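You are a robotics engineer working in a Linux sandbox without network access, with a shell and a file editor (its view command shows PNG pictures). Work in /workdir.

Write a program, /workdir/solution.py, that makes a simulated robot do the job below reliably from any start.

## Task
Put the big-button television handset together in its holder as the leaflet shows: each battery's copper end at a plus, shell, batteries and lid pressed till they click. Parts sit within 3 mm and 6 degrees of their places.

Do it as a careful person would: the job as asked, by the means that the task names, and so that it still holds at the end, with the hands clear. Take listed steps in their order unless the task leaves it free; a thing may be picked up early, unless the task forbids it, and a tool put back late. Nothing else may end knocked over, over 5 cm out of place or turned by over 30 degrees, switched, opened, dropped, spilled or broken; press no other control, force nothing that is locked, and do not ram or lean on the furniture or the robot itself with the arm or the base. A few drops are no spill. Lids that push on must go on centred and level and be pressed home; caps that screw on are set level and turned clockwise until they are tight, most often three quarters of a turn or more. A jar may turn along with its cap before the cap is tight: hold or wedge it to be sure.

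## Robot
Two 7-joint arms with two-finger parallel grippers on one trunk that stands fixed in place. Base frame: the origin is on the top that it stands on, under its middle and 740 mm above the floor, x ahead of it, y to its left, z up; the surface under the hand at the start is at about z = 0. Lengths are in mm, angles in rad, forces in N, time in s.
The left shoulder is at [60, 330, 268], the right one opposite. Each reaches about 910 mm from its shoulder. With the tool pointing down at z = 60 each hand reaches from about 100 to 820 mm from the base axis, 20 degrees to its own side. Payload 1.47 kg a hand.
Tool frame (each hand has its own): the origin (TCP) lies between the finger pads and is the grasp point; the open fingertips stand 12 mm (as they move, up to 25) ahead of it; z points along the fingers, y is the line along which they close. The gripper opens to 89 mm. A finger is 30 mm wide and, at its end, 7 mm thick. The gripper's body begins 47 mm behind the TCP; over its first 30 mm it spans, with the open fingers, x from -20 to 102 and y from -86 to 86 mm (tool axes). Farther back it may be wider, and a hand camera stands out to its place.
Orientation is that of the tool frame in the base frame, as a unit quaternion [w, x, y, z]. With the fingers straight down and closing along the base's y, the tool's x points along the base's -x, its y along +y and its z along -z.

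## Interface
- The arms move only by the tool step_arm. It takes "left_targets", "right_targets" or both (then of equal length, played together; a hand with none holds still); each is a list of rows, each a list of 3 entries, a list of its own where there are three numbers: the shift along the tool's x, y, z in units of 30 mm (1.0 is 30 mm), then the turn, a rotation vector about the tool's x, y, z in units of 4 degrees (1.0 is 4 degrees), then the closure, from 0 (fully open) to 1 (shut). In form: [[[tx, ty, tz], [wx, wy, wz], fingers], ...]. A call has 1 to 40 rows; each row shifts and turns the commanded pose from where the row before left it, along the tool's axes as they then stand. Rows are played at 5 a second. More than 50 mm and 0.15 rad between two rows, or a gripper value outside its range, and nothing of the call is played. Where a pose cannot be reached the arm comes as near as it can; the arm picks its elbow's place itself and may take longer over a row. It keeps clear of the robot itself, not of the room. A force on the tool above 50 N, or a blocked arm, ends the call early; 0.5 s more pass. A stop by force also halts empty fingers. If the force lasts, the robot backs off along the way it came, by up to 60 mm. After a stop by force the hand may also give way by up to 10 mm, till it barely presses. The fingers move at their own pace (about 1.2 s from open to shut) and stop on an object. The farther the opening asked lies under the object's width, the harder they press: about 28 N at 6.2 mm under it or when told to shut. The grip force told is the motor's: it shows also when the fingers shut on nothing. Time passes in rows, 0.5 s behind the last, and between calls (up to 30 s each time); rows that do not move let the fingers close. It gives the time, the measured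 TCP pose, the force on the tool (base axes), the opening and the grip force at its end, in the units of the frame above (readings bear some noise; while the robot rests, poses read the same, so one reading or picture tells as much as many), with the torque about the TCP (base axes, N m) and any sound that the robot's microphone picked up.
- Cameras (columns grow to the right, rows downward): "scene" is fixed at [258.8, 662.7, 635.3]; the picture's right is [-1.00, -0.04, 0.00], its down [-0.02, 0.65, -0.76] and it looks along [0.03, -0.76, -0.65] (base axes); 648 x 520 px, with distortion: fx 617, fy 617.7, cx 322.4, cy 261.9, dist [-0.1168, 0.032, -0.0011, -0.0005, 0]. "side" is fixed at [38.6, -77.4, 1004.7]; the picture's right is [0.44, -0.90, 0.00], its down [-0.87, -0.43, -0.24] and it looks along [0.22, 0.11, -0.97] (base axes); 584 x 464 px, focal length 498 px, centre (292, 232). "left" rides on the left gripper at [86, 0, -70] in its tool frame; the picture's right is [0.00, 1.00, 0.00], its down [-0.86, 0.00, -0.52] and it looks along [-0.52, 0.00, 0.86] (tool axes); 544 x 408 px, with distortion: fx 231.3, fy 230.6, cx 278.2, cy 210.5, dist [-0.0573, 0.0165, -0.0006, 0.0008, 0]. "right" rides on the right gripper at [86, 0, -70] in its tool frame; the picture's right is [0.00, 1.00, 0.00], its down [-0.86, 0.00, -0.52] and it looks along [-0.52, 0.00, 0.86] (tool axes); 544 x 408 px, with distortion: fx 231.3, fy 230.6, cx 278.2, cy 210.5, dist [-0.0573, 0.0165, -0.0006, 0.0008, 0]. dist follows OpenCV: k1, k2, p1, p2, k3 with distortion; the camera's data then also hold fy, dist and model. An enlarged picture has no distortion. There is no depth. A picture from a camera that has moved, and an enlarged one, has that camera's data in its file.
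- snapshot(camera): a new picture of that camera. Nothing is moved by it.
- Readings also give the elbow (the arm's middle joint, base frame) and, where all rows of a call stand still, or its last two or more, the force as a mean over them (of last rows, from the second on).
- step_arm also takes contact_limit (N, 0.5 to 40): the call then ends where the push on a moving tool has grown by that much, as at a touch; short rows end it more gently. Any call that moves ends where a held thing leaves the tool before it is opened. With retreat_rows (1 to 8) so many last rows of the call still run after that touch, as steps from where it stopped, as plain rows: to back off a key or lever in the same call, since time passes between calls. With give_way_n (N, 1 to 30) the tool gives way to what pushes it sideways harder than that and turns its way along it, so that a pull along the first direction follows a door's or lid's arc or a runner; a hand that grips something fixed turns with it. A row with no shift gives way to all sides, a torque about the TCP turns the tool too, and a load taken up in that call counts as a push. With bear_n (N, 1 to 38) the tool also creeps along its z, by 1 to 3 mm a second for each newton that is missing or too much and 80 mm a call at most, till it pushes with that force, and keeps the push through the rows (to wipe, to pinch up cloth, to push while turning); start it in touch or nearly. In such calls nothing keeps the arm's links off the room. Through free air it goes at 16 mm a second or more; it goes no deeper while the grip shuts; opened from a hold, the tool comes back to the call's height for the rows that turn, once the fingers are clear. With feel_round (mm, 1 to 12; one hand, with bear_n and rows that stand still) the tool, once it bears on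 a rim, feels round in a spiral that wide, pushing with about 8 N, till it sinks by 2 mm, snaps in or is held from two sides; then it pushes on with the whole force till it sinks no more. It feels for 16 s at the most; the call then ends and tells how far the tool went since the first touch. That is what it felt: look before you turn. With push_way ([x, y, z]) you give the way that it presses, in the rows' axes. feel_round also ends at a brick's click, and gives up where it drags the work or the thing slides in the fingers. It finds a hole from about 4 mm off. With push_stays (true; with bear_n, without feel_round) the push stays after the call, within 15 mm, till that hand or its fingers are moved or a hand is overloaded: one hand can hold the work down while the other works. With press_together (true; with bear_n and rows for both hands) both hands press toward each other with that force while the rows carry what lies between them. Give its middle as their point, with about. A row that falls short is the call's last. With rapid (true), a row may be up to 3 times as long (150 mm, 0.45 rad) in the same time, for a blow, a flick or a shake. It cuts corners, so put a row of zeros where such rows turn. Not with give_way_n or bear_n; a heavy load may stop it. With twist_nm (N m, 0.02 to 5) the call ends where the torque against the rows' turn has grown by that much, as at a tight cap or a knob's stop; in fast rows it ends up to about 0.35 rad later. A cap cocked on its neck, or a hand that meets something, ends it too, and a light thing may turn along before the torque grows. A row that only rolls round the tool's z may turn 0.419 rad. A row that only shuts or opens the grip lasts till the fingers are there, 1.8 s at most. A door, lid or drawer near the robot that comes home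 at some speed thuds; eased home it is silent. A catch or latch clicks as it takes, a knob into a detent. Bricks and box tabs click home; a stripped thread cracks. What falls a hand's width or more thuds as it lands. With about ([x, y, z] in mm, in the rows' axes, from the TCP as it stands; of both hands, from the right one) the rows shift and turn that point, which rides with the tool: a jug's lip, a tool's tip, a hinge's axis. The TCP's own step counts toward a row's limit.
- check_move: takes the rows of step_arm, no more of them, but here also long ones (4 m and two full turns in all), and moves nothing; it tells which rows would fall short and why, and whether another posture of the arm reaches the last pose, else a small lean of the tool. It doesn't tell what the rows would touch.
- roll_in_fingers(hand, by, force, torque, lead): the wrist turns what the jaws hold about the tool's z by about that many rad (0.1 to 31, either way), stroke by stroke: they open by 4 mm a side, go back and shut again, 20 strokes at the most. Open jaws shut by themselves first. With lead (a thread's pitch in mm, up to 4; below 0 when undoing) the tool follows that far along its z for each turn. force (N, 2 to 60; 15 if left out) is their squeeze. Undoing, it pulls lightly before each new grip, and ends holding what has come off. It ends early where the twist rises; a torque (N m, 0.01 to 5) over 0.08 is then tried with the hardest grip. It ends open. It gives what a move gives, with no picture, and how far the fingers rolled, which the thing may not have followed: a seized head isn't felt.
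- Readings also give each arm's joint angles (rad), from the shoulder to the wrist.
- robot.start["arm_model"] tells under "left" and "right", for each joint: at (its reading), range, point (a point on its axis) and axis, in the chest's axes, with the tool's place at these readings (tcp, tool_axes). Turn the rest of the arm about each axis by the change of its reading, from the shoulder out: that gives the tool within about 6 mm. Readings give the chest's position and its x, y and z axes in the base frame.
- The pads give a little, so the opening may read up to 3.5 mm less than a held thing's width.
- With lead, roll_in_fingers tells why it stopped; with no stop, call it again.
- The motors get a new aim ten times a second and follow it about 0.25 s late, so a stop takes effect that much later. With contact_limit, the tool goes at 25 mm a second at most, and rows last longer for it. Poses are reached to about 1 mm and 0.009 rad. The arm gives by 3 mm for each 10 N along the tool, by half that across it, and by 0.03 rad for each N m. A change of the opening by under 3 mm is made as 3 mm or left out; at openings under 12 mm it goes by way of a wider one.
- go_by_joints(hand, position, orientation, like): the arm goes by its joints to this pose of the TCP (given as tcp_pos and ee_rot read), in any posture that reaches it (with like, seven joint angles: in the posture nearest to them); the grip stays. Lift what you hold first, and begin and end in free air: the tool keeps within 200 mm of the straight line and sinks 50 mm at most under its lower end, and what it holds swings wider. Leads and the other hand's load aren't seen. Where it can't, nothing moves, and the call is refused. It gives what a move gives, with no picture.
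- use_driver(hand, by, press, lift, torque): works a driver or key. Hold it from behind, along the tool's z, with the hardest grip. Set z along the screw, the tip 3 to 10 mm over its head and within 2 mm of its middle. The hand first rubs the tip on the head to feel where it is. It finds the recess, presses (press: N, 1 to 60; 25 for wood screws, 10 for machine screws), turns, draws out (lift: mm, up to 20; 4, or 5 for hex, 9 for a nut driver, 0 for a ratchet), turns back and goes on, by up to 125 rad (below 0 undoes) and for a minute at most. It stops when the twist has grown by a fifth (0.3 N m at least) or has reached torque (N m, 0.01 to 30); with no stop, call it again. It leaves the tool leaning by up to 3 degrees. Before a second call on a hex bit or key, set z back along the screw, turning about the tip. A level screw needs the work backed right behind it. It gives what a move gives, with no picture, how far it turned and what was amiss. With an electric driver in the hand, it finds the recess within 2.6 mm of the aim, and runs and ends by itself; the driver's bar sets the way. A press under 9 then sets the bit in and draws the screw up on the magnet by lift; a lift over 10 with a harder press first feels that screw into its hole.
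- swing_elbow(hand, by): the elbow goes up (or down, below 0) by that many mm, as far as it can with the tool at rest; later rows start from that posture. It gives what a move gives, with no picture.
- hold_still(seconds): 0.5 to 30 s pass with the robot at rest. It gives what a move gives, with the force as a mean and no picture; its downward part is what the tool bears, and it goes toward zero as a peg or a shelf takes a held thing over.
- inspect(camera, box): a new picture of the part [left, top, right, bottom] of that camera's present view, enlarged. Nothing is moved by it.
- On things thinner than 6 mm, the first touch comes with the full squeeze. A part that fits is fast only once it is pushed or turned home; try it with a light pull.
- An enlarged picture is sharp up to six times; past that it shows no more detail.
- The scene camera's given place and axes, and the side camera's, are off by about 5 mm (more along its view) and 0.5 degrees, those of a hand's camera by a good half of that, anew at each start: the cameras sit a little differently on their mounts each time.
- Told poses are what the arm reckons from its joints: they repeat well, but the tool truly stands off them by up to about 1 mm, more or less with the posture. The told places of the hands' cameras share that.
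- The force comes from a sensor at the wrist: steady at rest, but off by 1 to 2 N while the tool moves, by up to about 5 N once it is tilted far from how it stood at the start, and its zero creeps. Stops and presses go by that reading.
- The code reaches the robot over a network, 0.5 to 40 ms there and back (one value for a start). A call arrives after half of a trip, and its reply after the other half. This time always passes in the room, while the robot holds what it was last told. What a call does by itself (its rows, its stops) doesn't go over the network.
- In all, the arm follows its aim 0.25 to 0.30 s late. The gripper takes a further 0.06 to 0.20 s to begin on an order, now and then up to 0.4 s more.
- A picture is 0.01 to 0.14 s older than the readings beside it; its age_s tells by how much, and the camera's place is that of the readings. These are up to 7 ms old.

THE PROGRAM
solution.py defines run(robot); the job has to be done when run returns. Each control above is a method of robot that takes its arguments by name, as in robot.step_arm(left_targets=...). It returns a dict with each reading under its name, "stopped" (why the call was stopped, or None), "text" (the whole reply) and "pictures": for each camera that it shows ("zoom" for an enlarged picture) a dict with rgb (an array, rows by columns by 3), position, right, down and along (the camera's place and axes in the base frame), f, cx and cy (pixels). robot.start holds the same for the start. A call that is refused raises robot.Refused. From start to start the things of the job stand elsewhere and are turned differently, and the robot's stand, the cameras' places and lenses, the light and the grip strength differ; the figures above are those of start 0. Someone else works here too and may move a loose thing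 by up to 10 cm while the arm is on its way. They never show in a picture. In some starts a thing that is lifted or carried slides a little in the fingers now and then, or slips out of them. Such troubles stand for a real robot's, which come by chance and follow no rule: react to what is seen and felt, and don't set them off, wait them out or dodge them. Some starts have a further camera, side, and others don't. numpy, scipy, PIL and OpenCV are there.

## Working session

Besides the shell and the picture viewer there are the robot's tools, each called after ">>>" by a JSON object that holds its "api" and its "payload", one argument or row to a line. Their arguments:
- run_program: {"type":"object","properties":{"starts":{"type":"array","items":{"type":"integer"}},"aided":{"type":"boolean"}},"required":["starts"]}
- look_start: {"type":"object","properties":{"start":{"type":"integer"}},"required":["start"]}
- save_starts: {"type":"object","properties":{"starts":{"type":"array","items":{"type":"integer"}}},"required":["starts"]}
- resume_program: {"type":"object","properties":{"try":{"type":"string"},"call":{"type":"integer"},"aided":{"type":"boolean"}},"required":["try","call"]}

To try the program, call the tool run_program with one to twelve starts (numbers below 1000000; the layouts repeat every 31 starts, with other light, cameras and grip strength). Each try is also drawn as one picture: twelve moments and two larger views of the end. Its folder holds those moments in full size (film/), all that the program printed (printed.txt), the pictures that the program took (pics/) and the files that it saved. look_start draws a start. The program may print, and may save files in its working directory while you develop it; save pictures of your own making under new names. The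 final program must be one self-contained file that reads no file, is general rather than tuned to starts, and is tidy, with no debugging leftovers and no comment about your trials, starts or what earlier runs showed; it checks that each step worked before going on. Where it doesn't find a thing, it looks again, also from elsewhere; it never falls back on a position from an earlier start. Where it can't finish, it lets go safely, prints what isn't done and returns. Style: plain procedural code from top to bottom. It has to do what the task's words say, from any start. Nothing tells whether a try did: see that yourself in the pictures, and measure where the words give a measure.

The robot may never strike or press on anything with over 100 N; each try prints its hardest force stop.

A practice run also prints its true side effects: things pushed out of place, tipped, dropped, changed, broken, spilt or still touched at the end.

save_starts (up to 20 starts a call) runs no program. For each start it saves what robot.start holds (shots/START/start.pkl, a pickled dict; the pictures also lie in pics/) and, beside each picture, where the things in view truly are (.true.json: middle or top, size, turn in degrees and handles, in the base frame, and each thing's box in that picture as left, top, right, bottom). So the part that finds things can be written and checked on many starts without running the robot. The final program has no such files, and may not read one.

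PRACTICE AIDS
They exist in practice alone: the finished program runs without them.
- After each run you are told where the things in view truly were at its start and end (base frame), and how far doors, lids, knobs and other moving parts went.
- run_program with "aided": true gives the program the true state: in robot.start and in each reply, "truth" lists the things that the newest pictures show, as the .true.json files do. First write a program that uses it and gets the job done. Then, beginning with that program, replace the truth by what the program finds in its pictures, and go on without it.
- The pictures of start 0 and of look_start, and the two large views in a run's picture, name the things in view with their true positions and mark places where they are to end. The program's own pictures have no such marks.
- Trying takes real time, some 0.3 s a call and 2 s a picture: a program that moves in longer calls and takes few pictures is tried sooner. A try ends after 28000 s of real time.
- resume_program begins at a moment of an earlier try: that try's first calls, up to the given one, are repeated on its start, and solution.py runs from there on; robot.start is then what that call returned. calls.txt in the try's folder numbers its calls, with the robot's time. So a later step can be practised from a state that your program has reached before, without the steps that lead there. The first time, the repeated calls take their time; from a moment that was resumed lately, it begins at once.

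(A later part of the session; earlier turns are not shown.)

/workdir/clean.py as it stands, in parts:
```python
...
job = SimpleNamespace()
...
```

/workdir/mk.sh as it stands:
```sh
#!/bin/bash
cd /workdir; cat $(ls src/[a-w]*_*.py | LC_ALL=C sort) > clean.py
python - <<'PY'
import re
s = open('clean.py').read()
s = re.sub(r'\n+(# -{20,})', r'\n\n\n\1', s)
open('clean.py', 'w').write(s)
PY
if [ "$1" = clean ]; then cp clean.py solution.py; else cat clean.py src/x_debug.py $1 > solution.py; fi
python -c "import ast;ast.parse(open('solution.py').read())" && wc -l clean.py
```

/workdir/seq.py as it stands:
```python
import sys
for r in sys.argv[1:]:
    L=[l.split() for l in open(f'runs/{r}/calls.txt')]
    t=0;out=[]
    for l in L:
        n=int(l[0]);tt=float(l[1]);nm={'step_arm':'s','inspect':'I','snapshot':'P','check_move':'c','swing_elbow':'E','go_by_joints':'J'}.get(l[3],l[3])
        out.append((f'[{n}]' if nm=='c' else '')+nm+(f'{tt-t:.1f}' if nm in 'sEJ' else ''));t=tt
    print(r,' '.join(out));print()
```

>>> {"api": "run_program", "payload": {
  "starts": [231,232,233,234,235,236,237,238,239,240,241,242]
}}

```text
start 231: the program ran to its end; ended at 522 s after 369 calls; force stops 0; side effects: none; picture: runs/098_start231/film.png
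truly, at the start (base frame, mm): round button middle [339.0, 78.0, 8.0], turned -100.0 degrees; rocker button middle [73.0, -13.0, 8.0], turned 102.0 degrees; rocker button middle [378.0, 99.0, 8.0], turned 108.0 degrees; big round button middle [282.0, 107.0, 8.0], turned -55.0 degrees; square button middle [519.0, 143.0, 8.0], turned 141.0 degrees; square button middle [228.0, -56.0, 8.0], turned 175.0 degrees; square button middle [172.0, 63.0, 8.0], turned -81.0 degrees; square button middle [402.0, 40.0, 8.0], turned -172.0 degrees; circuit board middle [419.0, -149.0, 17.0], turned -90.0 degrees; handset back shell middle [69.0, -108.0, 10.0], turned 4.0 degrees; copper-ended battery middle [201.0, -258.0, 13.0], turned 61.0 degrees; copper-ended battery middle [176.0, -343.0, 5.0], turned -27.0 degrees; battery lid middle [332.0, -259.0, 18.0], turned -83.0 degrees; router middle [524.0, -388.0, 80.0], turned -90.0 degrees; handset leaflet middle [570.0, -110.0, 133.0], turned -94.0 degrees; battery rest middle [282.0, -265.0, 9.0], turned -83.0 degrees
truly, at the end (base frame, mm): round button middle [316.0, -162.0, 19.0], turned -90.0 degrees; rocker button middle [318.0, -129.0, 19.0], turned 90.0 degrees; rocker button middle [293.0, -129.0, 19.0], turned 90.0 degrees; big round button middle [305.0, -91.0, 19.0], turned -90.0 degrees; square button middle [318.0, -59.0, 19.0], turned 90.0 degrees; square button middle [293.0, -59.0, 19.0], turned -180.0 degrees; square button middle [318.0, -31.0, 19.0], turned -90.0 degrees; square button middle [293.0, -31.0, 19.0], turned -180.0 degrees; circuit board middle [305.0, -89.0, 32.0], turned -90.0 degrees; handset back shell middle [305.0, -89.0, 33.0], turned -90.0 degrees; copper-ended battery middle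 [298.0, -40.0, 37.0], turned -90.0 degrees; copper-ended battery middle [312.0, -40.0, 37.0], turned 91.0 degrees; battery lid middle [305.0, -40.0, 44.0], turned -90.0 degrees; network plug middle [360.0, -573.0, 7.0], turned -90.0 degrees; video lead middle [244.0, -455.0, 3.0]; video plug middle [358.0, -507.0, 6.0], turned -90.0 degrees
The handset is put together.

start 232: the program ran to its end; ended at 488 s after 362 calls; force stops 0; side effects: none; picture: runs/098_start232/film.png
truly, at the start (base frame, mm): round button middle [453.0, 211.0, 8.0], turned -82.0 degrees; rocker button middle [281.0, 255.0, 8.0], turned 1.0 degrees; rocker button middle [408.0, 272.0, 8.0], turned 21.0 degrees; big round button middle [353.0, 216.0, 8.0], turned -88.0 degrees; square button middle [473.0, 305.0, 8.0], turned -155.0 degrees; square button middle [218.0, 141.0, 8.0], turned 144.0 degrees; square button middle [252.0, 183.0, 8.0], turned 11.0 degrees; square button middle [394.0, 216.0, 8.0], turned -154.0 degrees; circuit board middle [460.0, 60.0, 17.0], turned -90.0 degrees; handset back shell middle [171.0, -66.0, 10.0], turned -82.0 degrees; copper-ended battery middle [255.0, -56.0, 5.0], turned -119.0 degrees; copper-ended battery middle [362.0, -188.0, 5.0], turned -88.0 degrees; battery lid middle [426.0, -114.0, 18.0], turned -89.0 degrees; router middle [574.0, -238.0, 80.0], turned -90.0 degrees; handset leaflet middle [601.0, 143.0, 133.0], turned -89.0 degrees; battery rest middle [376.0, -115.0, 9.0], turned -89.0 degrees
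truly, at the end (base frame, mm): round button middle [367.0, -13.0, 19.0], turned -90.0 degrees; rocker button middle [368.0, 21.0, 19.0], turned -90.0 degrees; rocker button middle [343.0, 21.0, 19.0], turned -90.0 degrees; big round button middle [355.0, 59.0, 19.0], turned -89.0 degrees; square button middle [368.0, 91.0, 19.0], turned -180.0 degrees; square button middle [343.0, 90.0, 19.0], turned 180.0 degrees; square button middle [368.0, 118.0, 19.0], turned 0.0 degrees; square button middle [343.0, 118.0, 19.0], turned -179.0 degrees; circuit board middle [356.0, 61.0, 32.0], turned -90.0 degrees; handset back shell middle [356.0, 60.0, 33.0], turned -90.0 degrees; copper-ended battery middle [348.0, 109.0, 37.0], turned -90.0 degrees; copper-ended battery middle [362.0, 109.0, 37.0], turned 91.0 degrees; battery lid middle [355.0, 109.0, 43.0], turned -90.0 degrees
The handset is put together.

start 233: the program ran to its end; ended at 383 s after 300 calls; force stops 0; side effects: none; picture: runs/098_start233/film.png
truly, at the start (base frame, mm): round button middle [457.0, 206.0, 8.0], turned -96.0 degrees; rocker button middle [212.0, 255.0, 8.0], turned 118.0 degrees; rocker button middle [449.0, 375.0, 8.0], turned -12.0 degrees; big round button middle [343.0, 259.0, 8.0], turned -73.0 degrees; square button middle [452.0, 285.0, 8.0], turned -159.0 degrees; square button middle [287.0, 237.0, 8.0], turned 150.0 degrees; square button middle [294.0, 275.0, 8.0], turned -137.0 degrees; square button middle [348.0, 204.0, 8.0], turned -72.0 degrees; circuit board middle [459.0, 58.0, 17.0], turned -91.0 degrees; handset back shell middle [214.0, 70.0, 10.0], turned 99.0 degrees; copper-ended battery middle [288.0, -35.0, 5.0], turned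 -99.0 degrees; copper-ended battery middle [331.0, -123.0, 13.0], turned -88.0 degrees; battery lid middle [395.0, -120.0, 18.0], turned -88.0 degrees; handset leaflet middle [607.0, 115.0, 133.0], turned -92.0 degrees; router middle [574.0, -238.0, 80.0], turned -90.0 degrees; ribbed rest middle [459.0, 58.0, 6.0], turned -91.0 degrees
truly, at the end (base frame, mm): round button middle [367.0, -14.0, 19.0], turned -92.0 degrees; rocker button middle [368.0, 19.0, 19.0], turned 90.0 degrees; rocker button middle [343.0, 19.0, 19.0], turned -90.0 degrees; big round button middle [356.0, 57.0, 19.0], turned -90.0 degrees; square button middle [368.0, 89.0, 19.0], turned 180.0 degrees; square button middle [343.0, 89.0, 19.0], turned 90.0 degrees; square button middle [368.0, 117.0, 19.0], turned 180.0 degrees; square button middle [343.0, 117.0, 19.0], turned -90.0 degrees; circuit board middle [356.0, 59.0, 32.0], turned -90.0 degrees; handset back shell middle [356.0, 60.0, 33.0], turned -90.0 degrees; copper-ended battery middle [363.0, 109.0, 37.0], turned 90.0 degrees; copper-ended battery middle [348.0, 109.0, 37.0], turned -90.0 degrees; battery lid middle [356.0, 109.0, 43.0], turned -90.0 degrees
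The handset is put together.

start 234: the program ran to its end; ended at 327 s after 270 calls; force stops 0; side effects: none; picture: runs/098_start234/film.png
truly, at the start (base frame, mm): round button middle [526.0, -213.0, 8.0], turned 22.0 degrees; rocker button middle [353.0, -247.0, 8.0], turned -101.0 degrees; rocker button middle [435.0, -68.0, 8.0], turned -83.0 degrees; big round button middle [431.0, -232.0, 8.0], turned -40.0 degrees; square button middle [432.0, -144.0, 8.0], turned -3.0 degrees; square button middle [426.0, -302.0, 8.0], turned -175.0 degrees; square button middle [324.0, -182.0, 8.0], turned -128.0 degrees; square button middle [548.0, -181.0, 8.0], turned -31.0 degrees; circuit board middle [638.0, -288.0, 17.0], turned -48.0 degrees; handset back shell middle [438.0, -461.0, 10.0], turned 162.0 degrees; copper-ended battery middle [590.0, -513.0, 5.0], turned -134.0 degrees; copper-ended battery middle [695.0, -521.0, 13.0], turned -32.0 degrees; battery lid middle [729.0, -466.0, 18.0], turned -32.0 degrees; handset leaflet middle [712.0, -135.0, 133.0], turned -47.0 degrees; handset front shell middle [562.0, -343.0, 24.0], turned -45.0 degrees; ribbed rest middle [638.0, -288.0, 6.0], turned -48.0 degrees
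truly, at the end (base frame, mm): round button middle [622.0, -387.0, 19.0], turned 42.0 degrees; rocker button middle [600.0, -362.0, 19.0], turned -45.0 degrees; rocker button middle [582.0, -380.0, 19.0], turned -45.0 degrees; big round button middle [564.0, -344.0, 19.0], turned -43.0 degrees; square button middle [550.0, -313.0, 19.0], turned -45.0 degrees; square button middle [532.0, -331.0, 19.0], turned -135.0 degrees; square button middle [531.0, -293.0, 19.0], turned -135.0 degrees; square button middle [513.0, -311.0, 19.0], turned -45.0 degrees; circuit board middle [563.0, -343.0, 32.0], turned -45.0 degrees; handset back shell middle [563.0, -343.0, 33.0], turned -45.0 degrees; copper-ended battery middle [523.0, -314.0, 37.0], turned -45.0 degrees; copper-ended battery middle [533.0, -303.0, 37.0], turned 135.0 degrees; battery lid middle [528.0, -309.0, 44.0], turned -45.0 degrees
The handset is put together.

start 235: the program ran to its end; ended at 376 s after 310 calls; force stops 0; side effects: none; picture: runs/098_start235/film.png
truly, at the start (base frame, mm): round button middle [458.0, 24.0, 8.0], turned 145.0 degrees; rocker button middle [290.0, 85.0, 8.0], turned -89.0 degrees; rocker button middle [378.0, 91.0, 8.0], turned -83.0 degrees; big round button middle [287.0, 13.0, 8.0], turned -101.0 degrees; square button middle [435.0, 76.0, 8.0], turned 51.0 degrees; square button middle [155.0, -41.0, 8.0], turned 2.0 degrees; square button middle [324.0, 100.0, 8.0], turned 63.0 degrees; square button middle [391.0, 9.0, 8.0], turned -107.0 degrees; circuit board middle [452.0, -142.0, 17.0], turned -97.0 degrees; handset back shell middle [157.0, -139.0, 10.0], turned 14.0 degrees; copper-ended battery middle [235.0, -300.0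, 13.0], turned 103.0 degrees; copper-ended battery middle [273.0, -418.0, 5.0], turned 104.0 degrees; battery lid middle [330.0, -321.0, 18.0], turned -90.0 degrees; handset leaflet middle [625.0, -111.0, 133.0], turned -92.0 degrees; handset front shell middle [355.0, -140.0, 24.0], turned -90.0 degrees; battery rest middle [280.0, -321.0, 9.0], turned -90.0 degrees
truly, at the end (base frame, mm): round button middle [367.0, -212.0, 19.0], turned 87.0 degrees; rocker button middle [343.0, -179.0, 19.0], turned -90.0 degrees; rocker button middle [369.0, -179.0, 19.0], turned -90.0 degrees; big round button middle [356.0, -142.0, 19.0], turned -90.0 degrees; square button middle [368.0, -109.0, 19.0], turned -2.0 degrees; square button middle [343.0, -109.0, 19.0], turned 0.0 degrees; square button middle [368.0, -81.0, 19.0], turned 0.0 degrees; square button middle [344.0, -81.0, 19.0], turned -90.0 degrees; circuit board middle [356.0, -139.0, 32.0], turned -90.0 degrees; handset back shell middle [356.0, -139.0, 33.0], turned -90.0 degrees; copper-ended battery middle [363.0, -90.0, 37.0], turned 90.0 degrees; copper-ended battery middle [348.0, -90.0, 37.0], turned -90.0 degrees; battery lid middle [356.0, -90.0, 44.0], turned -90.0 degrees; video lead middle [294.0, -505.0, 3.0]; network plug middle [410.0, -623.0, 7.0], turned -90.0 degrees; video plug middle [408.0, -557.0, 6.0], turned -90.0 degrees
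The handset is put together.

start 236: the program ran to its end; ended at 423 s after 322 calls; force stops 0; side effects: none; picture: runs/098_start236/film.png
truly, at the start (base frame, mm): round button middle [388.0, 195.0, 8.0], turned -53.0 degrees; rocker button middle [150.0, 103.0, 8.0], turned 3.0 degrees; rocker button middle [389.0, 262.0, 8.0], turned -43.0 degrees; big round button middle [247.0, 79.0, 8.0], turned 121.0 degrees; square button middle [483.0, 163.0, 8.0], turned -81.0 degrees; square button middle [270.0, 159.0, 8.0], turned -160.0 degrees; square button middle [430.0, 144.0, 8.0], turned 132.0 degrees; square button middle [358.0, 114.0, 8.0], turned -68.0 degrees; circuit board middle [463.0, 11.0, 17.0], turned -96.0 degrees; handset back shell middle [175.0, -55.0, 10.0], turned 29.0 degrees; copper-ended battery middle [397.0, -307.0, 5.0], turned -39.0 degrees; copper-ended battery middle [232.0, -218.0, 13.0], turned -87.0 degrees; battery lid middle [297.0, -215.0, 18.0], turned -87.0 degrees; handset front shell middle [355.0, -40.0, 24.0], turned -90.0 degrees; battery rest middle [247.0, -217.0, 9.0], turned -87.0 degrees; handset leaflet middle [617.0, -36.0, 133.0], turned -90.0 degrees
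truly, at the end (base frame, mm): round button middle [367.0, -113.0, 19.0], turned -88.0 degrees; rocker button middle [368.0, -80.0, 19.0], turned -90.0 degrees; rocker button middle [343.0, -80.0, 19.0], turned -90.0 degrees; big round button middle [355.0, -41.0, 19.0], turned 90.0 degrees; square button middle [368.0, -9.0, 19.0], turned -90.0 degrees; square button middle [343.0, -9.0, 19.0], turned 180.0 degrees; square button middle [368.0, 19.0, 19.0], turned 91.0 degrees; square button middle [343.0, 19.0, 19.0], turned -90.0 degrees; circuit board middle [356.0, -39.0, 32.0], turned -90.0 degrees; handset back shell middle [356.0, -39.0, 33.0], turned -90.0 degrees; copper-ended battery middle [363.0, 10.0, 37.0], turned 91.0 degrees; copper-ended battery middle [348.0, 10.0, 37.0], turned -90.0 degrees; battery lid middle [355.0, 10.0, 43.0], turned -90.0 degrees; network plug middle [410.0, -523.0, 7.0], turned -90.0 degrees; video lead middle [294.0, -405.0, 3.0]
The handset is put together.

start 237: the program ran to its end; ended at 421 s after 309 calls; force stops 0; side effects: none; picture: runs/098_start237/film.png
truly, at the start (base frame, mm): round button middle [432.0, 130.0, 8.0], turned 17.0 degrees; rocker button middle [245.0, 164.0, 8.0], turned 102.0 degrees; rocker button middle [498.0, 137.0, 8.0], turned -121.0 degrees; big round button middle [282.0, 77.0, 8.0], turned -107.0 degrees; square button middle [420.0, 216.0, 8.0], turned -130.0 degrees; square button middle [279.0, -87.0, 8.0], turned -62.0 degrees; square button middle [329.0, 119.0, 8.0], turned -115.0 degrees; square button middle [388.0, 119.0, 8.0], turned -54.0 degrees; circuit board middle [453.0, -4.0, 17.0], turned -83.0 degrees; handset back shell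 middle [136.0, 49.0, 10.0], turned 64.0 degrees; copper-ended battery middle [284.0, -177.0, 5.0], turned -137.0 degrees; copper-ended battery middle [348.0, -275.0, 13.0], turned -88.0 degrees; battery lid middle [413.0, -272.0, 18.0], turned -88.0 degrees; handset front shell middle [355.0, -40.0, 24.0], turned -90.0 degrees; battery rest middle [363.0, -274.0, 9.0], turned -88.0 degrees; handset leaflet middle [630.0, -38.0, 133.0], turned -90.0 degrees
truly, at the end (base frame, mm): round button middle [366.0, -113.0, 19.0], turned 1.0 degrees; rocker button middle [368.0, -80.0, 19.0], turned 90.0 degrees; rocker button middle [343.0, -79.0, 19.0], turned -90.0 degrees; big round button middle [355.0, -42.0, 19.0], turned -89.0 degrees; square button middle [368.0, -10.0, 19.0], turned -179.0 degrees; square button middle [343.0, -9.0, 19.0], turned -90.0 degrees; square button middle [368.0, 19.0, 19.0], turned -90.0 degrees; square button middle [343.0, 18.0, 19.0], turned -90.0 degrees; circuit board middle [355.0, -40.0, 32.0], turned -90.0 degrees; handset back shell middle [356.0, -39.0, 33.0], turned -90.0 degrees; copper-ended battery middle [348.0, 10.0, 37.0], turned -90.0 degrees; copper-ended battery middle [363.0, 10.0, 37.0], turned 91.0 degrees; battery lid middle [356.0, 10.0, 43.0], turned -90.0 degrees; network plug middle [410.0, -523.0, 7.0], turned -90.0 degrees; video lead middle [293.0, -405.0, 3.0]
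The handset is put together.

start 238: the program ran to its end; ended at 453 s after 355 calls; force stops 0; side effects: none; picture: runs/098_start238/film.png
truly, at the start (base frame, mm): round button middle [454.0, -21.0, 8.0], turned -100.0 degrees; rocker button middle [266.0, 64.0, 8.0], turned 147.0 degrees; rocker button middle [404.0, 89.0, 8.0], turned -94.0 degrees; big round button middle [214.0, -81.0, 8.0], turned -115.0 degrees; square button middle [424.0, 141.0, 8.0], turned -21.0 degrees; square button middle [302.0, -18.0, 8.0], turned 80.0 degrees; square button middle [318.0, 127.0, 8.0], turned 105.0 degrees; square button middle [393.0, 44.0, 8.0], turned 27.0 degrees; circuit board middle [443.0, -169.0, 17.0], turned -90.0 degrees; handset back shell middle [135.0, -149.0, 10.0], turned -3.0 degrees; copper-ended battery middle [220.0, -331.0, 5.0], turned 61.0 degrees; copper-ended battery middle [335.0, -288.0, 13.0], turned 156.0 degrees; battery lid middle [405.0, -325.0, 18.0], turned -90.0 degrees; router middle [574.0, -438.0, 80.0], turned -90.0 degrees; video plug middle [408.0, -453.0, 6.0], turned -90.0 degrees; battery rest middle [355.0, -325.0, 9.0], turned -90.0 degrees
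truly, at the end (base frame, mm): round button middle [367.0, -213.0, 19.0], turned -90.0 degrees; rocker button middle [368.0, -180.0, 19.0], turned 90.0 degrees; rocker button middle [343.0, -180.0, 19.0], turned -90.0 degrees; big round button middle [356.0, -142.0, 19.0], turned 179.0 degrees; square button middle [368.0, -110.0, 19.0], turned 0.0 degrees; square button middle [343.0, -110.0, 19.0], turned 87.0 degrees; square button middle [368.0, -82.0, 19.0], turned 89.0 degrees; square button middle [343.0, -82.0, 19.0], turned -1.0 degrees; circuit board middle [355.0, -140.0, 32.0], turned -90.0 degrees; handset back shell middle [356.0, -140.0, 33.0], turned -90.0 degrees; copper-ended battery middle [363.0, -91.0, 37.0], turned 90.0 degrees; copper-ended battery middle [349.0, -91.0, 37.0], turned -90.0 degrees; battery lid middle [356.0, -91.0, 44.0], turned -90.0 degrees; video lead middle [294.0, -505.0, 3.0]; network plug middle [410.0, -623.0, 7.0], turned -90.0 degrees; video plug middle [408.0, -557.0, 6.0], turned -90.0 degrees
The handset is put together.

start 239: the program ran to its end; ended at 421 s after 310 calls; force stops 0; side effects: none; picture: runs/098_start239/film.png
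truly, at the start (base frame, mm): round button middle [573.0, -196.0, 8.0], turned 111.0 degrees; rocker button middle [402.0, -174.0, 8.0], turned 77.0 degrees; rocker button middle [472.0, -197.0, 8.0], turned 162.0 degrees; big round button middle [449.0, -286.0, 8.0], turned 46.0 degrees; square button middle [525.0, -154.0, 8.0], turned -2.0 degrees; square button middle [373.0, -340.0, 8.0], turned -51.0 degrees; square button middle [367.0, -221.0, 8.0], turned -139.0 degrees; square button middle [544.0, -232.0, 8.0], turned 42.0 degrees; circuit board middle [668.0, -300.0, 17.0], turned -48.0 degrees; handset back shell middle [459.0, -531.0, 10.0], turned -36.0 degrees; copper-ended battery middle [613.0, -609.0, 13.0], turned -50.0 degrees; copper-ended battery middle [687.0, -620.0, 5.0], turned 41.0 degrees; battery lid middle [697.0, -538.0, 18.0], turned -50.0 degrees; handset front shell middle [598.0, -378.0, 24.0], turned -45.0 degrees; battery rest middle [658.0, -570.0, 9.0], turned -50.0 degrees; handset leaflet middle [763.0, -170.0, 133.0], turned -44.0 degrees
truly, at the end (base frame, mm): round button middle [658.0, -422.0, 19.0], turned 45.0 degrees; rocker button middle [618.0, -415.0, 19.0], turned 135.0 degrees; rocker button middle [635.0, -397.0, 19.0], turned 135.0 degrees; big round button middle [600.0, -379.0, 19.0], turned 46.0 degrees; square button middle [586.0, -348.0, 19.0], turned -45.0 degrees; square button middle [568.0, -366.0, 19.0], turned -45.0 degrees; square button middle [566.0, -328.0, 19.0], turned -134.0 degrees; square button middle [549.0, -346.0, 19.0], turned 45.0 degrees; circuit board middle [598.0, -378.0, 32.0], turned -45.0 degrees; handset back shell middle [598.0, -378.0, 33.0], turned -45.0 degrees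; copper-ended battery middle [568.0, -339.0, 37.0], turned 135.0 degrees; copper-ended battery middle [558.0, -349.0, 37.0], turned -45.0 degrees; battery lid middle [564.0, -344.0, 44.0], turned -45.0 degrees
The handset is put together.

start 240: the program ran to its end; ended at 344 s after 285 calls; force stops 0; side effects: none; picture: runs/098_start240/film.png
truly, at the start (base frame, mm): round button middle [513.0, -188.0, 8.0], turned 78.0 degrees; rocker button middle [305.0, -398.0, 8.0], turned 174.0 degrees; rocker button middle [488.0, -109.0, 8.0], turned -38.0 degrees; big round button middle [373.0, -303.0, 8.0], turned -65.0 degrees; square button middle [355.0, -161.0, 8.0], turned 94.0 degrees; square button middle [361.0, -357.0, 8.0], turned -175.0 degrees; square button middle [318.0, -312.0, 8.0], turned -2.0 degrees; square button middle [446.0, -181.0, 8.0], turned -32.0 degrees; circuit board middle [651.0, -276.0, 17.0], turned -47.0 degrees; handset back shell middle [420.0, -479.0, 10.0], turned -156.0 degrees; copper-ended battery middle [560.0, -654.0, 5.0], turned 128.0 degrees; copper-ended battery middle [745.0, -541.0, 5.0], turned 141.0 degrees; battery lid middle [717.0, -445.0, 18.0], turned -49.0 degrees; handset front shell middle [562.0, -343.0, 24.0], turned -45.0 degrees; battery rest middle [679.0, -478.0, 9.0], turned -49.0 degrees; ribbed rest middle [651.0, -276.0, 6.0], turned -47.0 degrees
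truly, at the end (base frame, mm): round button middle [622.0, -386.0, 19.0], turned 52.0 degrees; rocker button middle [600.0, -362.0, 19.0], turned 135.0 degrees; rocker button middle [582.0, -379.0, 19.0], turned -45.0 degrees; big round button middle [564.0, -344.0, 19.0], turned -44.0 degrees; square button middle [550.0, -312.0, 19.0], turned 45.0 degrees; square button middle [533.0, -330.0, 19.0], turned -136.0 degrees; square button middle [531.0, -292.0, 19.0], turned -45.0 degrees; square button middle [513.0, -311.0, 19.0], turned 45.0 degrees; circuit board middle [562.0, -342.0, 32.0], turned -45.0 degrees; handset back shell middle [563.0, -343.0, 33.0], turned -45.0 degrees; copper-ended battery middle [533.0, -303.0, 37.0], turned 135.0 degrees; copper-ended battery middle [523.0, -313.0, 37.0], turned -45.0 degrees; battery lid middle [528.0, -308.0, 43.0], turned -45.0 degrees
The handset is put together.

start 241: the program ran to its end; ended at 563 s after 411 calls; force stops 0; side effects: none; picture: runs/098_start241/film.png
truly, at the start (base frame, mm): round button middle [448.0, 125.0, 8.0], turned -17.0 degrees; rocker button middle [111.0, 97.0, 8.0], turned 115.0 degrees; rocker button middle [448.0, 201.0, 8.0], turned -112.0 degrees; big round button middle [281.0, 139.0, 8.0], turned -20.0 degrees; square button middle [310.0, 219.0, 8.0], turned 141.0 degrees; square button middle [277.0, -37.0, 8.0], turned 21.0 degrees; square button middle [377.0, 218.0, 8.0], turned -66.0 degrees; square button middle [398.0, 137.0, 8.0], turned -89.0 degrees; circuit board middle [447.0, -19.0, 17.0], turned -94.0 degrees; handset back shell middle [192.0, 10.0, 10.0], turned 101.0 degrees; copper-ended battery middle [235.0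, -179.0, 10.0], turned 22.0 degrees; copper-ended battery middle [194.0, -286.0, 5.0], turned 34.0 degrees; battery lid middle [379.0, -214.0, 18.0], turned -94.0 degrees; handset leaflet middle [609.0, -61.0, 133.0], turned -87.0 degrees; battery rest middle [329.0, -211.0, 9.0], turned -94.0 degrees; router middle [574.0, -338.0, 80.0], turned -90.0 degrees
truly, at the end (base frame, mm): round button middle [366.0, -112.0, 19.0], turned -2.0 degrees; rocker button middle [368.0, -79.0, 19.0], turned 90.0 degrees; rocker button middle [343.0, -79.0, 19.0], turned -90.0 degrees; big round button middle [355.0, -41.0, 19.0], turned -4.0 degrees; square button middle [368.0, -9.0, 19.0], turned 90.0 degrees; square button middle [343.0, -9.0, 19.0], turned 0.0 degrees; square button middle [368.0, 19.0, 19.0], turned -90.0 degrees; square button middle [343.0, 19.0, 19.0], turned -90.0 degrees; circuit board middle [355.0, -39.0, 32.0], turned -90.0 degrees; handset back shell middle [355.0, -39.0, 33.0], turned -90.0 degrees; copper-ended battery middle [362.0, 10.0, 37.0], turned 91.0 degrees; battery lid middle [355.0, 10.0, 43.0], turned -90.0 degrees; network plug middle [410.0, -523.0, 7.0], turned -90.0 degrees; video lead middle [294.0, -405.0, 3.0]
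The handset is put together.

start 242: the program ran to its end; ended at 630 s after 452 calls; force stops 0; side effects: none; picture: runs/098_start242/film.png
truly, at the start (base frame, mm): round button middle [444.0, 104.0, 8.0], turned -113.0 degrees; rocker button middle [122.0, 183.0, 8.0], turned 1.0 degrees; rocker button middle [374.0, 172.0, 8.0], turned -13.0 degrees; big round button middle [325.0, 127.0, 8.0], turned -170.0 degrees; square button middle [432.0, 142.0, 8.0], turned 76.0 degrees; square button middle [254.0, 158.0, 8.0], turned -115.0 degrees; square button middle [365.0, 213.0, 8.0], turned -109.0 degrees; square button middle [380.0, 117.0, 8.0], turned 121.0 degrees; circuit board middle [453.0, -29.0, 17.0], turned -91.0 degrees; handset back shell middle [181.0, -35.0, 10.0], turned -100.0 degrees; copper-ended battery middle [145.0, -236.0, 5.0], turned 80.0 degrees; copper-ended battery middle [246.0, -321.0, 5.0], turned 130.0 degrees; battery lid middle [362.0, -222.0, 18.0], turned -92.0 degrees; handset front shell middle [355.0, -40.0, 24.0], turned -90.0 degrees; battery rest middle [312.0, -221.0, 9.0], turned -92.0 degrees; ribbed rest middle [453.0, -29.0, 6.0], turned -91.0 degrees
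truly, at the end (base frame, mm): round button middle [366.0, -112.0, 19.0], turned -86.0 degrees; rocker button middle [343.0, -79.0, 19.0], turned -89.0 degrees; rocker button middle [368.0, -79.0, 19.0], turned -90.0 degrees; big round button middle [355.0, -41.0, 19.0], turned -177.0 degrees; square button middle [367.0, -9.0, 19.0], turned 90.0 degrees; square button middle [342.0, -9.0, 19.0], turned -90.0 degrees; square button middle [367.0, 19.0, 19.0], turned -90.0 degrees; square button middle [342.0, 19.0, 19.0], turned 90.0 degrees; circuit board middle [355.0, -39.0, 32.0], turned -90.0 degrees; handset back shell middle [355.0, -39.0, 33.0], turned -90.0 degrees; copper-ended battery middle [362.0, 10.0, 37.0], turned 90.0 degrees; copper-ended battery middle [348.0, 10.0, 37.0], turned -90.0 degrees; battery lid middle [355.0, 10.0, 43.0], turned -90.0 degrees; network plug middle [410.0, -523.0, 7.0], turned -90.0 degrees; video lead middle [294.0, -405.0, 3.0]
The handset is put together.
```

```bash
cd /workdir; python seq.py 098_start240; cat pv.py; ls runs/098_start241/film
```

```text
098_start240 I s1.9 E1.0 s8.6 s0.7 P I I I I s2.8 I I s4.0 I I s2.6 I I [20]c s1.7 P I I I I I I I I I I I I I I I [38]c s1.9 I s3.4 s1.3 s3.2 I I s1.6 s1.0 s1.3 s1.0 I [51]c s2.4 I s3.4 s1.3 s4.0 I I s1.9 s1.5 s1.0 s0.9 s0.9 s1.4 s0.9 I [67]c s3.8 P [70]c s1.5 P I I I [76]c s3.7 I s3.2 s1.3 E1.0 s3.7 I I s1.7 s0.9 s1.4 E0.8 s1.5 I E0.9 [92]c E0.9 s1.9 I s3.3 s1.3 E1.0 s3.4 I I s1.7 s1.1 s1.4 s0.9 I [107]c s2.6 I s3.4 s1.3 s3.6 I I s1.7 s0.9 s1.3 s1.6 I [120]c s2.2 I s3.2 s1.3 s3.0 I I s1.7 s1.4 s1.4 s0.9 I [133]c s2.2 I s3.2 s1.4 s3.1 I I s1.6 s1.5 s1.3 s1.0 I [146]c s1.6 I [149]c s1.7 P I [153]c E0.9 s3.7 I E4.0 [158]c E1.1 s3.8 I s3.4 s1.4 s3.6 I I s1.6 s1.0 s1.3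 s1.0 I [172]c s3.8 I I I I I I I I [182]c s3.5 I I s1.8 I I s3.3 s1.4 s2.3 I I s2.1 s1.0 s1.3 s1.0 I I [200]c s0.9 I I s4.0 I I s3.2 s1.9 s4.4 I I s2.7 s1.0 s1.3 s1.0 I I s1.8 s1.2 s3.4 s2.1 s2.1 s1.4 [224]c s4.0 I I [228]c s3.5 I s5.4 I s4.4 s1.1 s6.0 I s1.4 s1.2 s1.3 s0.9 I s1.5 s0.9 s3.5 s2.2 s1.3 [247]c s0.9 I s2.6 I s3.5 s1.4 s4.5 I s1.5 s0.9 s1.4 s0.9 I s1.8 s0.9 s3.6 s2.1 s1.4 [266]c s0.9 I s2.0 I s3.2 s1.9 s3.3 I s1.9 s1.5 s1.3 s1.0 I s1.8 s0.9 s3.4 s2.1 s1.4 s6.2

import sys,glob,cv2,numpy as np
run=f'runs/{sys.argv[1]}'
calls=[l.split() for l in open(f'{run}/calls.txt')]
ins=[int(c[0]) for c in calls if c[3]=='inspect']; zs=sorted(glob.glob(f'{run}/pics/*_zoom.png'))
ims=[]
for n in map(int,sys.argv[2:]):
    n=min(ins,key=lambda k:abs(k-n))
    im=cv2.imread(zs[ins.index(n)]); im=(np.clip(im/255*1.2,0,1)**0.75*255).astype(np.uint8); im=cv2.resize(im,(408,306)); cv2.putText(im,str(n),(5,20),0,0.7,(0,255,255),2); ims.append(im)
while len(ims)%4: ims.append(ims[0]*0)
cv2.imwrite('v/x.jpg',np.vstack([np.hstack(ims[i:i+4]) for i in range(0,len(ims),4)]))
00_0s.png
01_24s.png
02_56s.png
03_79s.png
04_105s.png
05_135s.png
06_181s.png
07_226s.png
08_288s.png
09_360s.png
10_473s.png
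11_563s.png
```

View /workdir/runs/098_start241/film.png

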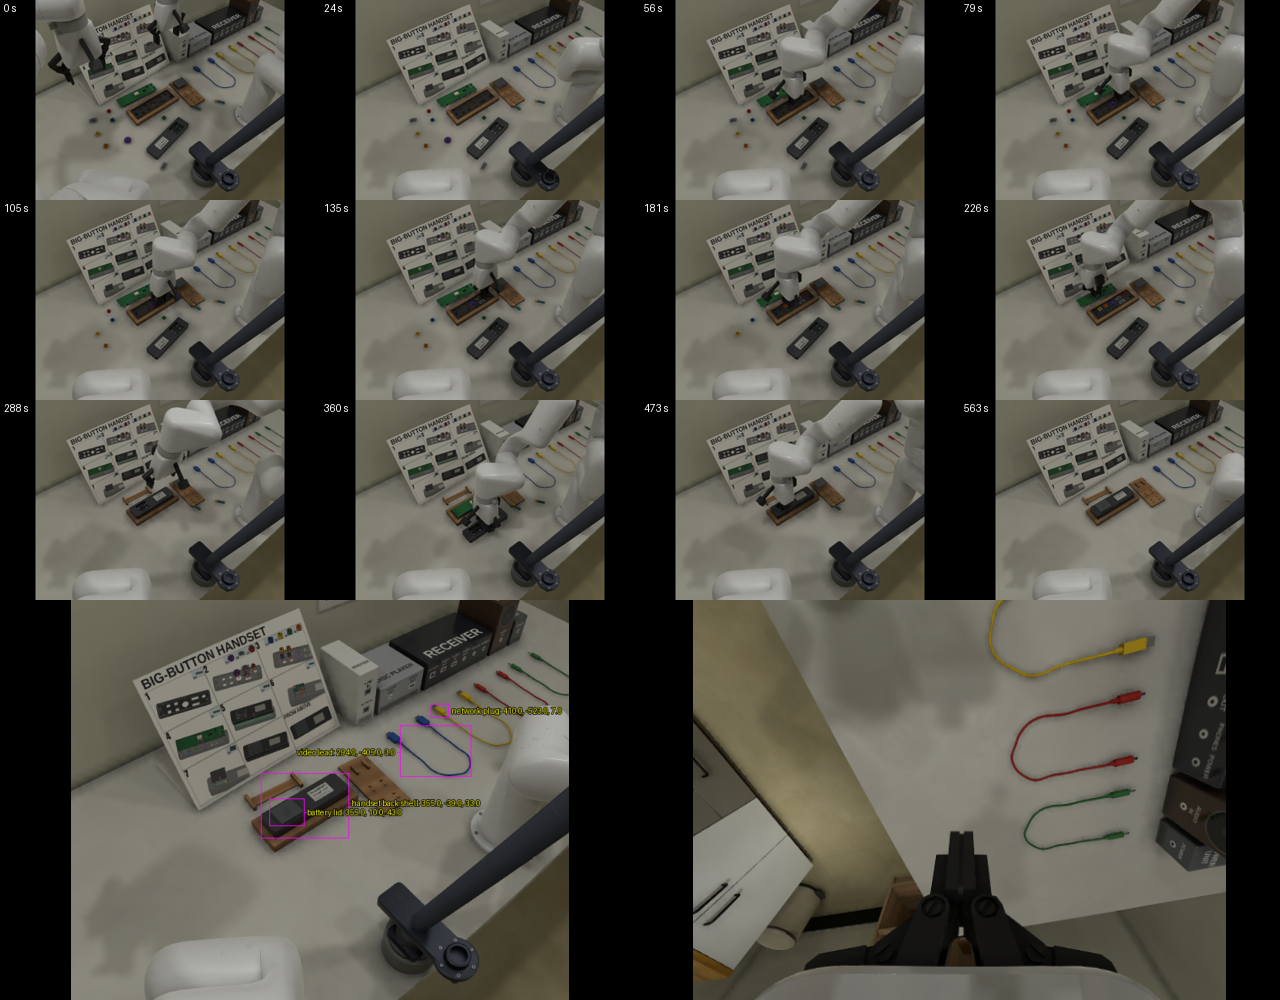

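```bash
cd /workdir; python seq.py 098_start241 | tail -c 420; python pv.py 098_start241 394 398; cp v/x.jpg v/y.jpg; python pv.py 098_start240 104 105 174 175 176 177 178 179; python - <<'E'
import cv2,numpy as np
cv2.imwrite('v/x.jpg',np.vstack([cv2.imread('v/y.jpg'),cv2.imread('v/x.jpg')]))
E
```

```text
.4 P I [323]c E1.0 s3.6 I E5.7 [328]c E0.9 s2.3 s4.4 s1.4 s1.4 E0.8 s3.6 s0.7 s2.9 s1.1 s1.4 [340]c s5.0 I s4.2 I s3.6 s1.2 s4.7 I s1.4 s1.2 s1.3 s1.0 I s1.4 s1.0 s3.5 s2.2 s1.4 [359]c s1.5 I s3.0 I s4.0 s1.2 s1.4 E1.1 s2.4 s0.8 s2.5 s0.9 s1.4 [373]c s3.4 I s2.8 I s3.4 s1.1 s3.4 I s1.5 s1.5 s1.3 s1.0 I s1.4 s1.0 s3.5 s2.2 s1.3 [392]c s0.9 I s2.0 I s3.5 s1.9 s3.4 I s2.1 s1.2 s1.3 s1.0 I s1.8 s1.0 s3.3 s2.2 s1.4 s8.3
```

View /workdir/v/x.jpg

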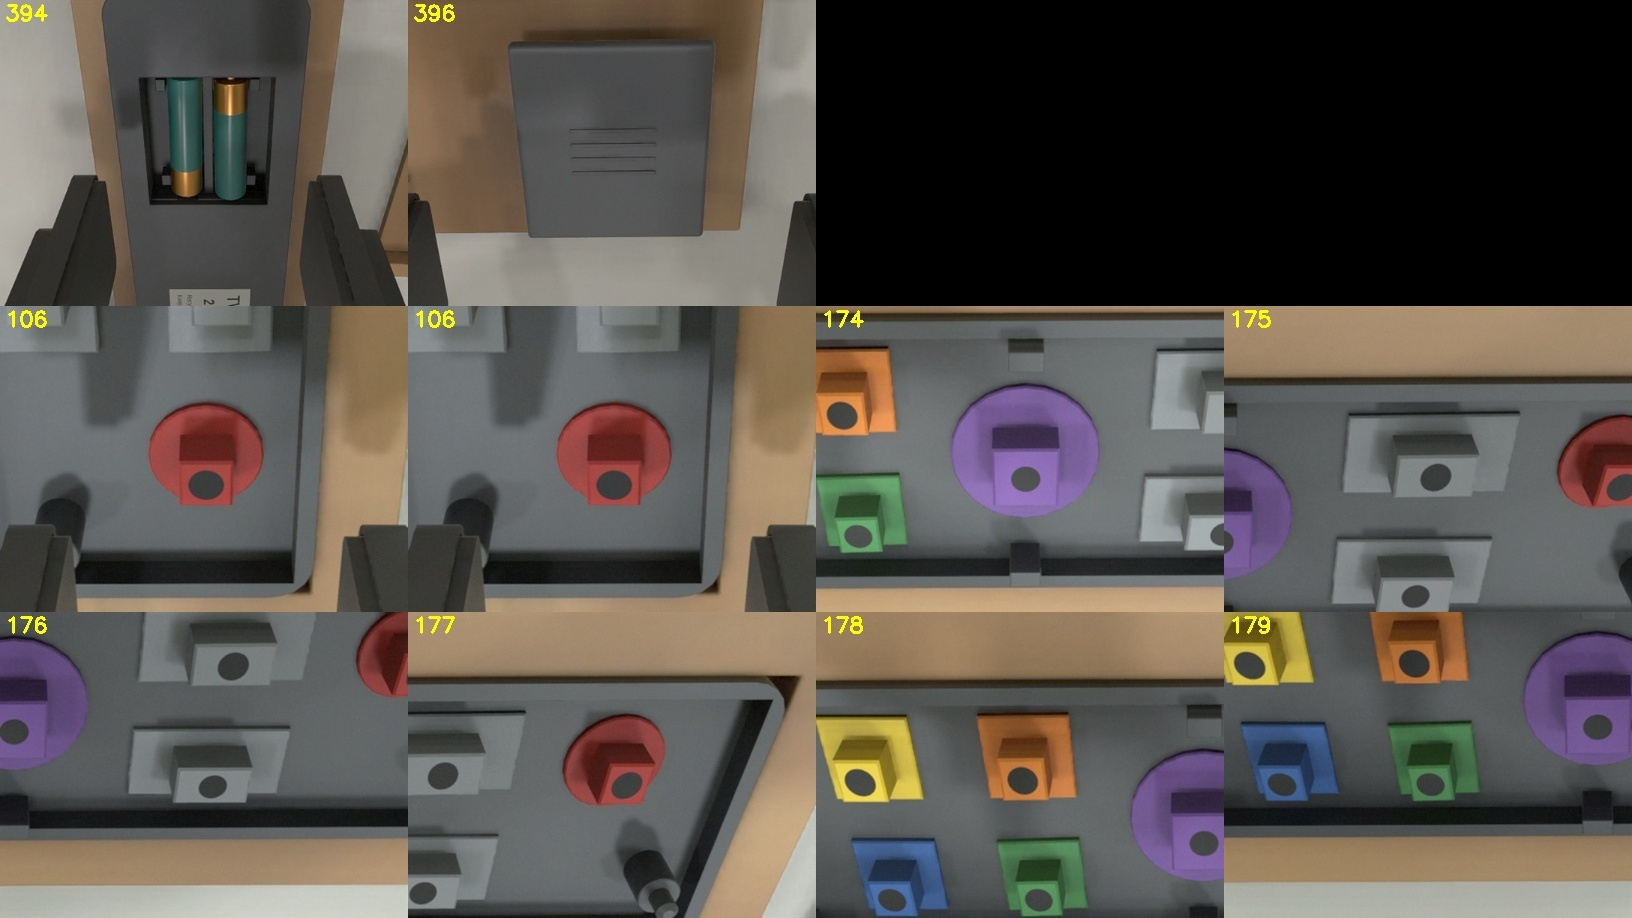

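```bash
cd /workdir; cat > tr.py <<'E'
_tl=open('turn.txt','w'); _last=[None]
_call0=call
def call(name,**a):
    r=_call0(name,**a)
    t=r.get('truth')
    if t:
        if _last[0] is None: print(str(t)[:600],file=_tl); _last[0]=0
        items=t if isinstance(t,list) else t.get('things',t)
        s=[]
        for o in items:
            if 'round button' in str(o.get('name')): s.append(f"{o['name'][:3]} {o.get('middle')} {[v for k,v in o.items() if 'turn' in k]}")
        fr=sys._getframe(1); names=[]
        while fr and len(names)<7: names.append(fr.f_code.co_name); fr=fr.f_back
        if s: print(_calls[0],round(job.now['time_s']),name[:4],'/'.join(n for n in names if n not in('call','play','w'))[:30],' | '.join(s),file=_tl,flush=True)
    return r
E
./mk.sh tr.py
```

```text
1358 clean.py
```

>>> {"api": "run_program", "payload": {
  "starts": [240,242],
  "aided": true
}}

```text
start 240: the program ran to its end; ended at 365 s after 300 calls; force stops 0; side effects: none; picture: runs/099_start240/film.png
truly, at the start (base frame, mm): round button middle [513.0, -188.0, 8.0], turned 78.0 degrees; rocker button middle [305.0, -398.0, 8.0], turned 174.0 degrees; rocker button middle [488.0, -109.0, 8.0], turned -38.0 degrees; big round button middle [373.0, -303.0, 8.0], turned -65.0 degrees; square button middle [355.0, -161.0, 8.0], turned 94.0 degrees; square button middle [361.0, -357.0, 8.0], turned -175.0 degrees; square button middle [318.0, -312.0, 8.0], turned -2.0 degrees; square button middle [446.0, -181.0, 8.0], turned -32.0 degrees; circuit board middle [651.0, -276.0, 17.0], turned -47.0 degrees; handset back shell middle [420.0, -479.0, 10.0], turned -156.0 degrees; copper-ended battery middle [560.0, -654.0, 5.0], turned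 128.0 degrees; copper-ended battery middle [745.0, -541.0, 5.0], turned 141.0 degrees; battery lid middle [717.0, -445.0, 18.0], turned -49.0 degrees; handset front shell middle [562.0, -343.0, 24.0], turned -45.0 degrees; battery rest middle [679.0, -478.0, 9.0], turned -49.0 degrees; ribbed rest middle [651.0, -276.0, 6.0], turned -47.0 degrees
truly, at the end (base frame, mm): round button middle [622.0, -387.0, 19.0], turned 44.0 degrees; rocker button middle [600.0, -362.0, 19.0], turned 135.0 degrees; rocker button middle [582.0, -380.0, 19.0], turned -45.0 degrees; big round button middle [564.0, -344.0, 19.0], turned -46.0 degrees; square button middle [550.0, -313.0, 19.0], turned 45.0 degrees; square button middle [532.0, -331.0, 19.0], turned -135.0 degrees; square button middle [531.0, -293.0, 19.0], turned -45.0 degrees; square button middle [513.0, -311.0, 19.0], turned -45.0 degrees; circuit board middle [563.0, -343.0, 32.0], turned -45.0 degrees; handset back shell middle [563.0, -343.0, 33.0], turned -45.0 degrees; copper-ended battery middle [533.0, -303.0, 37.0], turned 135.0 degrees; copper-ended battery middle [523.0, -313.0, 37.0], turned -45.0 degrees; battery lid middle [528.0, -308.0, 43.0], turned -45.0 degrees
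200 go held thing l; 204 down back shell; 207 show back shell; The handset is put together.

start 242: the program ran to its end; ended at 528 s after 383 calls; force stops 0; side effects: none; picture: runs/099_start242/film.png
truly, at the start (base frame, mm): round button middle [444.0, 104.0, 8.0], turned -113.0 degrees; rocker button middle [122.0, 183.0, 8.0], turned 1.0 degrees; rocker button middle [374.0, 172.0, 8.0], turned -13.0 degrees; big round button middle [325.0, 127.0, 8.0], turned -170.0 degrees; square button middle [432.0, 142.0, 8.0], turned 76.0 degrees; square button middle [254.0, 158.0, 8.0], turned -115.0 degrees; square button middle [365.0, 213.0, 8.0], turned -109.0 degrees; square button middle [380.0, 117.0, 8.0], turned 121.0 degrees; circuit board middle [453.0, -29.0, 17.0], turned -91.0 degrees; handset back shell middle [181.0, -35.0, 10.0], turned -100.0 degrees; copper-ended battery middle [145.0, -236.0, 5.0], turned 80.0 degrees; copper-ended battery middle [246.0, -321.0, 5.0], turned 130.0 degrees; battery lid middle [362.0, -222.0, 18.0], turned -92.0 degrees; handset front shell middle [355.0, -40.0, 24.0], turned -90.0 degrees; battery rest middle [312.0, -221.0, 9.0], turned -92.0 degrees; ribbed rest middle [453.0, -29.0, 6.0], turned -91.0 degrees
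truly, at the end (base frame, mm): round button middle [366.0, -112.0, 19.0], turned -91.0 degrees; rocker button middle [343.0, -79.0, 19.0], turned -90.0 degrees; rocker button middle [368.0, -79.0, 19.0], turned 90.0 degrees; big round button middle [355.0, -41.0, 19.0], turned -179.0 degrees; square button middle [368.0, -9.0, 19.0], turned 90.0 degrees; square button middle [343.0, -9.0, 19.0], turned -90.0 degrees; square button middle [368.0, 19.0, 19.0], turned -90.0 degrees; square button middle [342.0, 19.0, 19.0], turned 90.0 degrees; circuit board middle [355.0, -39.0, 32.0], turned -90.0 degrees; handset back shell middle [355.0, -39.0, 33.0], turned -90.0 degrees; copper-ended battery middle [348.0, 10.0, 37.0], turned -90.0 degrees; copper-ended battery middle [362.0, 10.0, 37.0], turned 90.0 degrees; battery lid middle [356.0, 10.0, 44.0], turned -90.0 degrees; network plug middle [410.0, -523.0, 7.0], turned -90.0 degrees; video lead middle [294.0, -405.0, 3.0]
91 down second rocker; 252 gras first battery; 276 go ; 281 down first battery; 291 loca first battery; 311 down first battery; 343 down second battery; The handset is put together.
```

```bash
cd /workdir; head -c 700 runs/099_start240/turn.txt; echo; for s in 240 242; do echo == $s; tail -n +2 runs/099_start$s/turn.txt | awk '{k=$0; sub(/^[^ ]+ [^ ]+ [^ ]+ [^ ]+ /,"",k); if(k!=p) print; p=k}' | cut -c1-150 | grep -v ', 8.0\].*, 8.0\]' | head -40; done
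```

```text
[{'name': 'round button', 'centre': [513.0, -188.0, 8.0], 'size': [18.0, 18.0, 15.0], 'yaw': 78.0, 'tilt': 0, 'foot_top_z': [0.0, 15.0]}, {'name': 'rocker button', 'centre': [305.0, -398.0, 8.0], 'size': [30.0, 15.0, 15.0], 'yaw': 174.0, 'tilt': 0, 'foot_top_z': [0.0, 15.0]}, {'name': 'rocker button', 'centre': [488.0, -109.0, 8.0], 'size': [30.0, 15.0, 15.0], 'yaw': -38.0, 'tilt': 0, 'foot_top_z': [0.0, 15.0]}, {'name': 'big round button', 'centre': [373.0, -303.0, 8.0], 'size': [28.0, 28.0, 15.0], 'yaw': -65.0, 'tilt': 0, 'foot_top_z': [0.0, 15.0]}, {'name': 'square button', 'centre': [355.0
2 2 step go/park/use/calibrate_hands/ru rou None [] | big None []
3 3 swin straighten/go/calibrate/
== 240
2 2 step go/park/use/calibrate_hands/ru rou None [] | big None []
== 242
5 2 swin straighten/go/park/use/calibra rou None [] | big None []
```

```bash
cd /workdir; sed -i "s/o.get('middle')/o.get('centre')/; s/'turn' in k/k in('yaw','tilt')/" tr.py; ./mk.sh tr.py
```

```text
1358 clean.py
```

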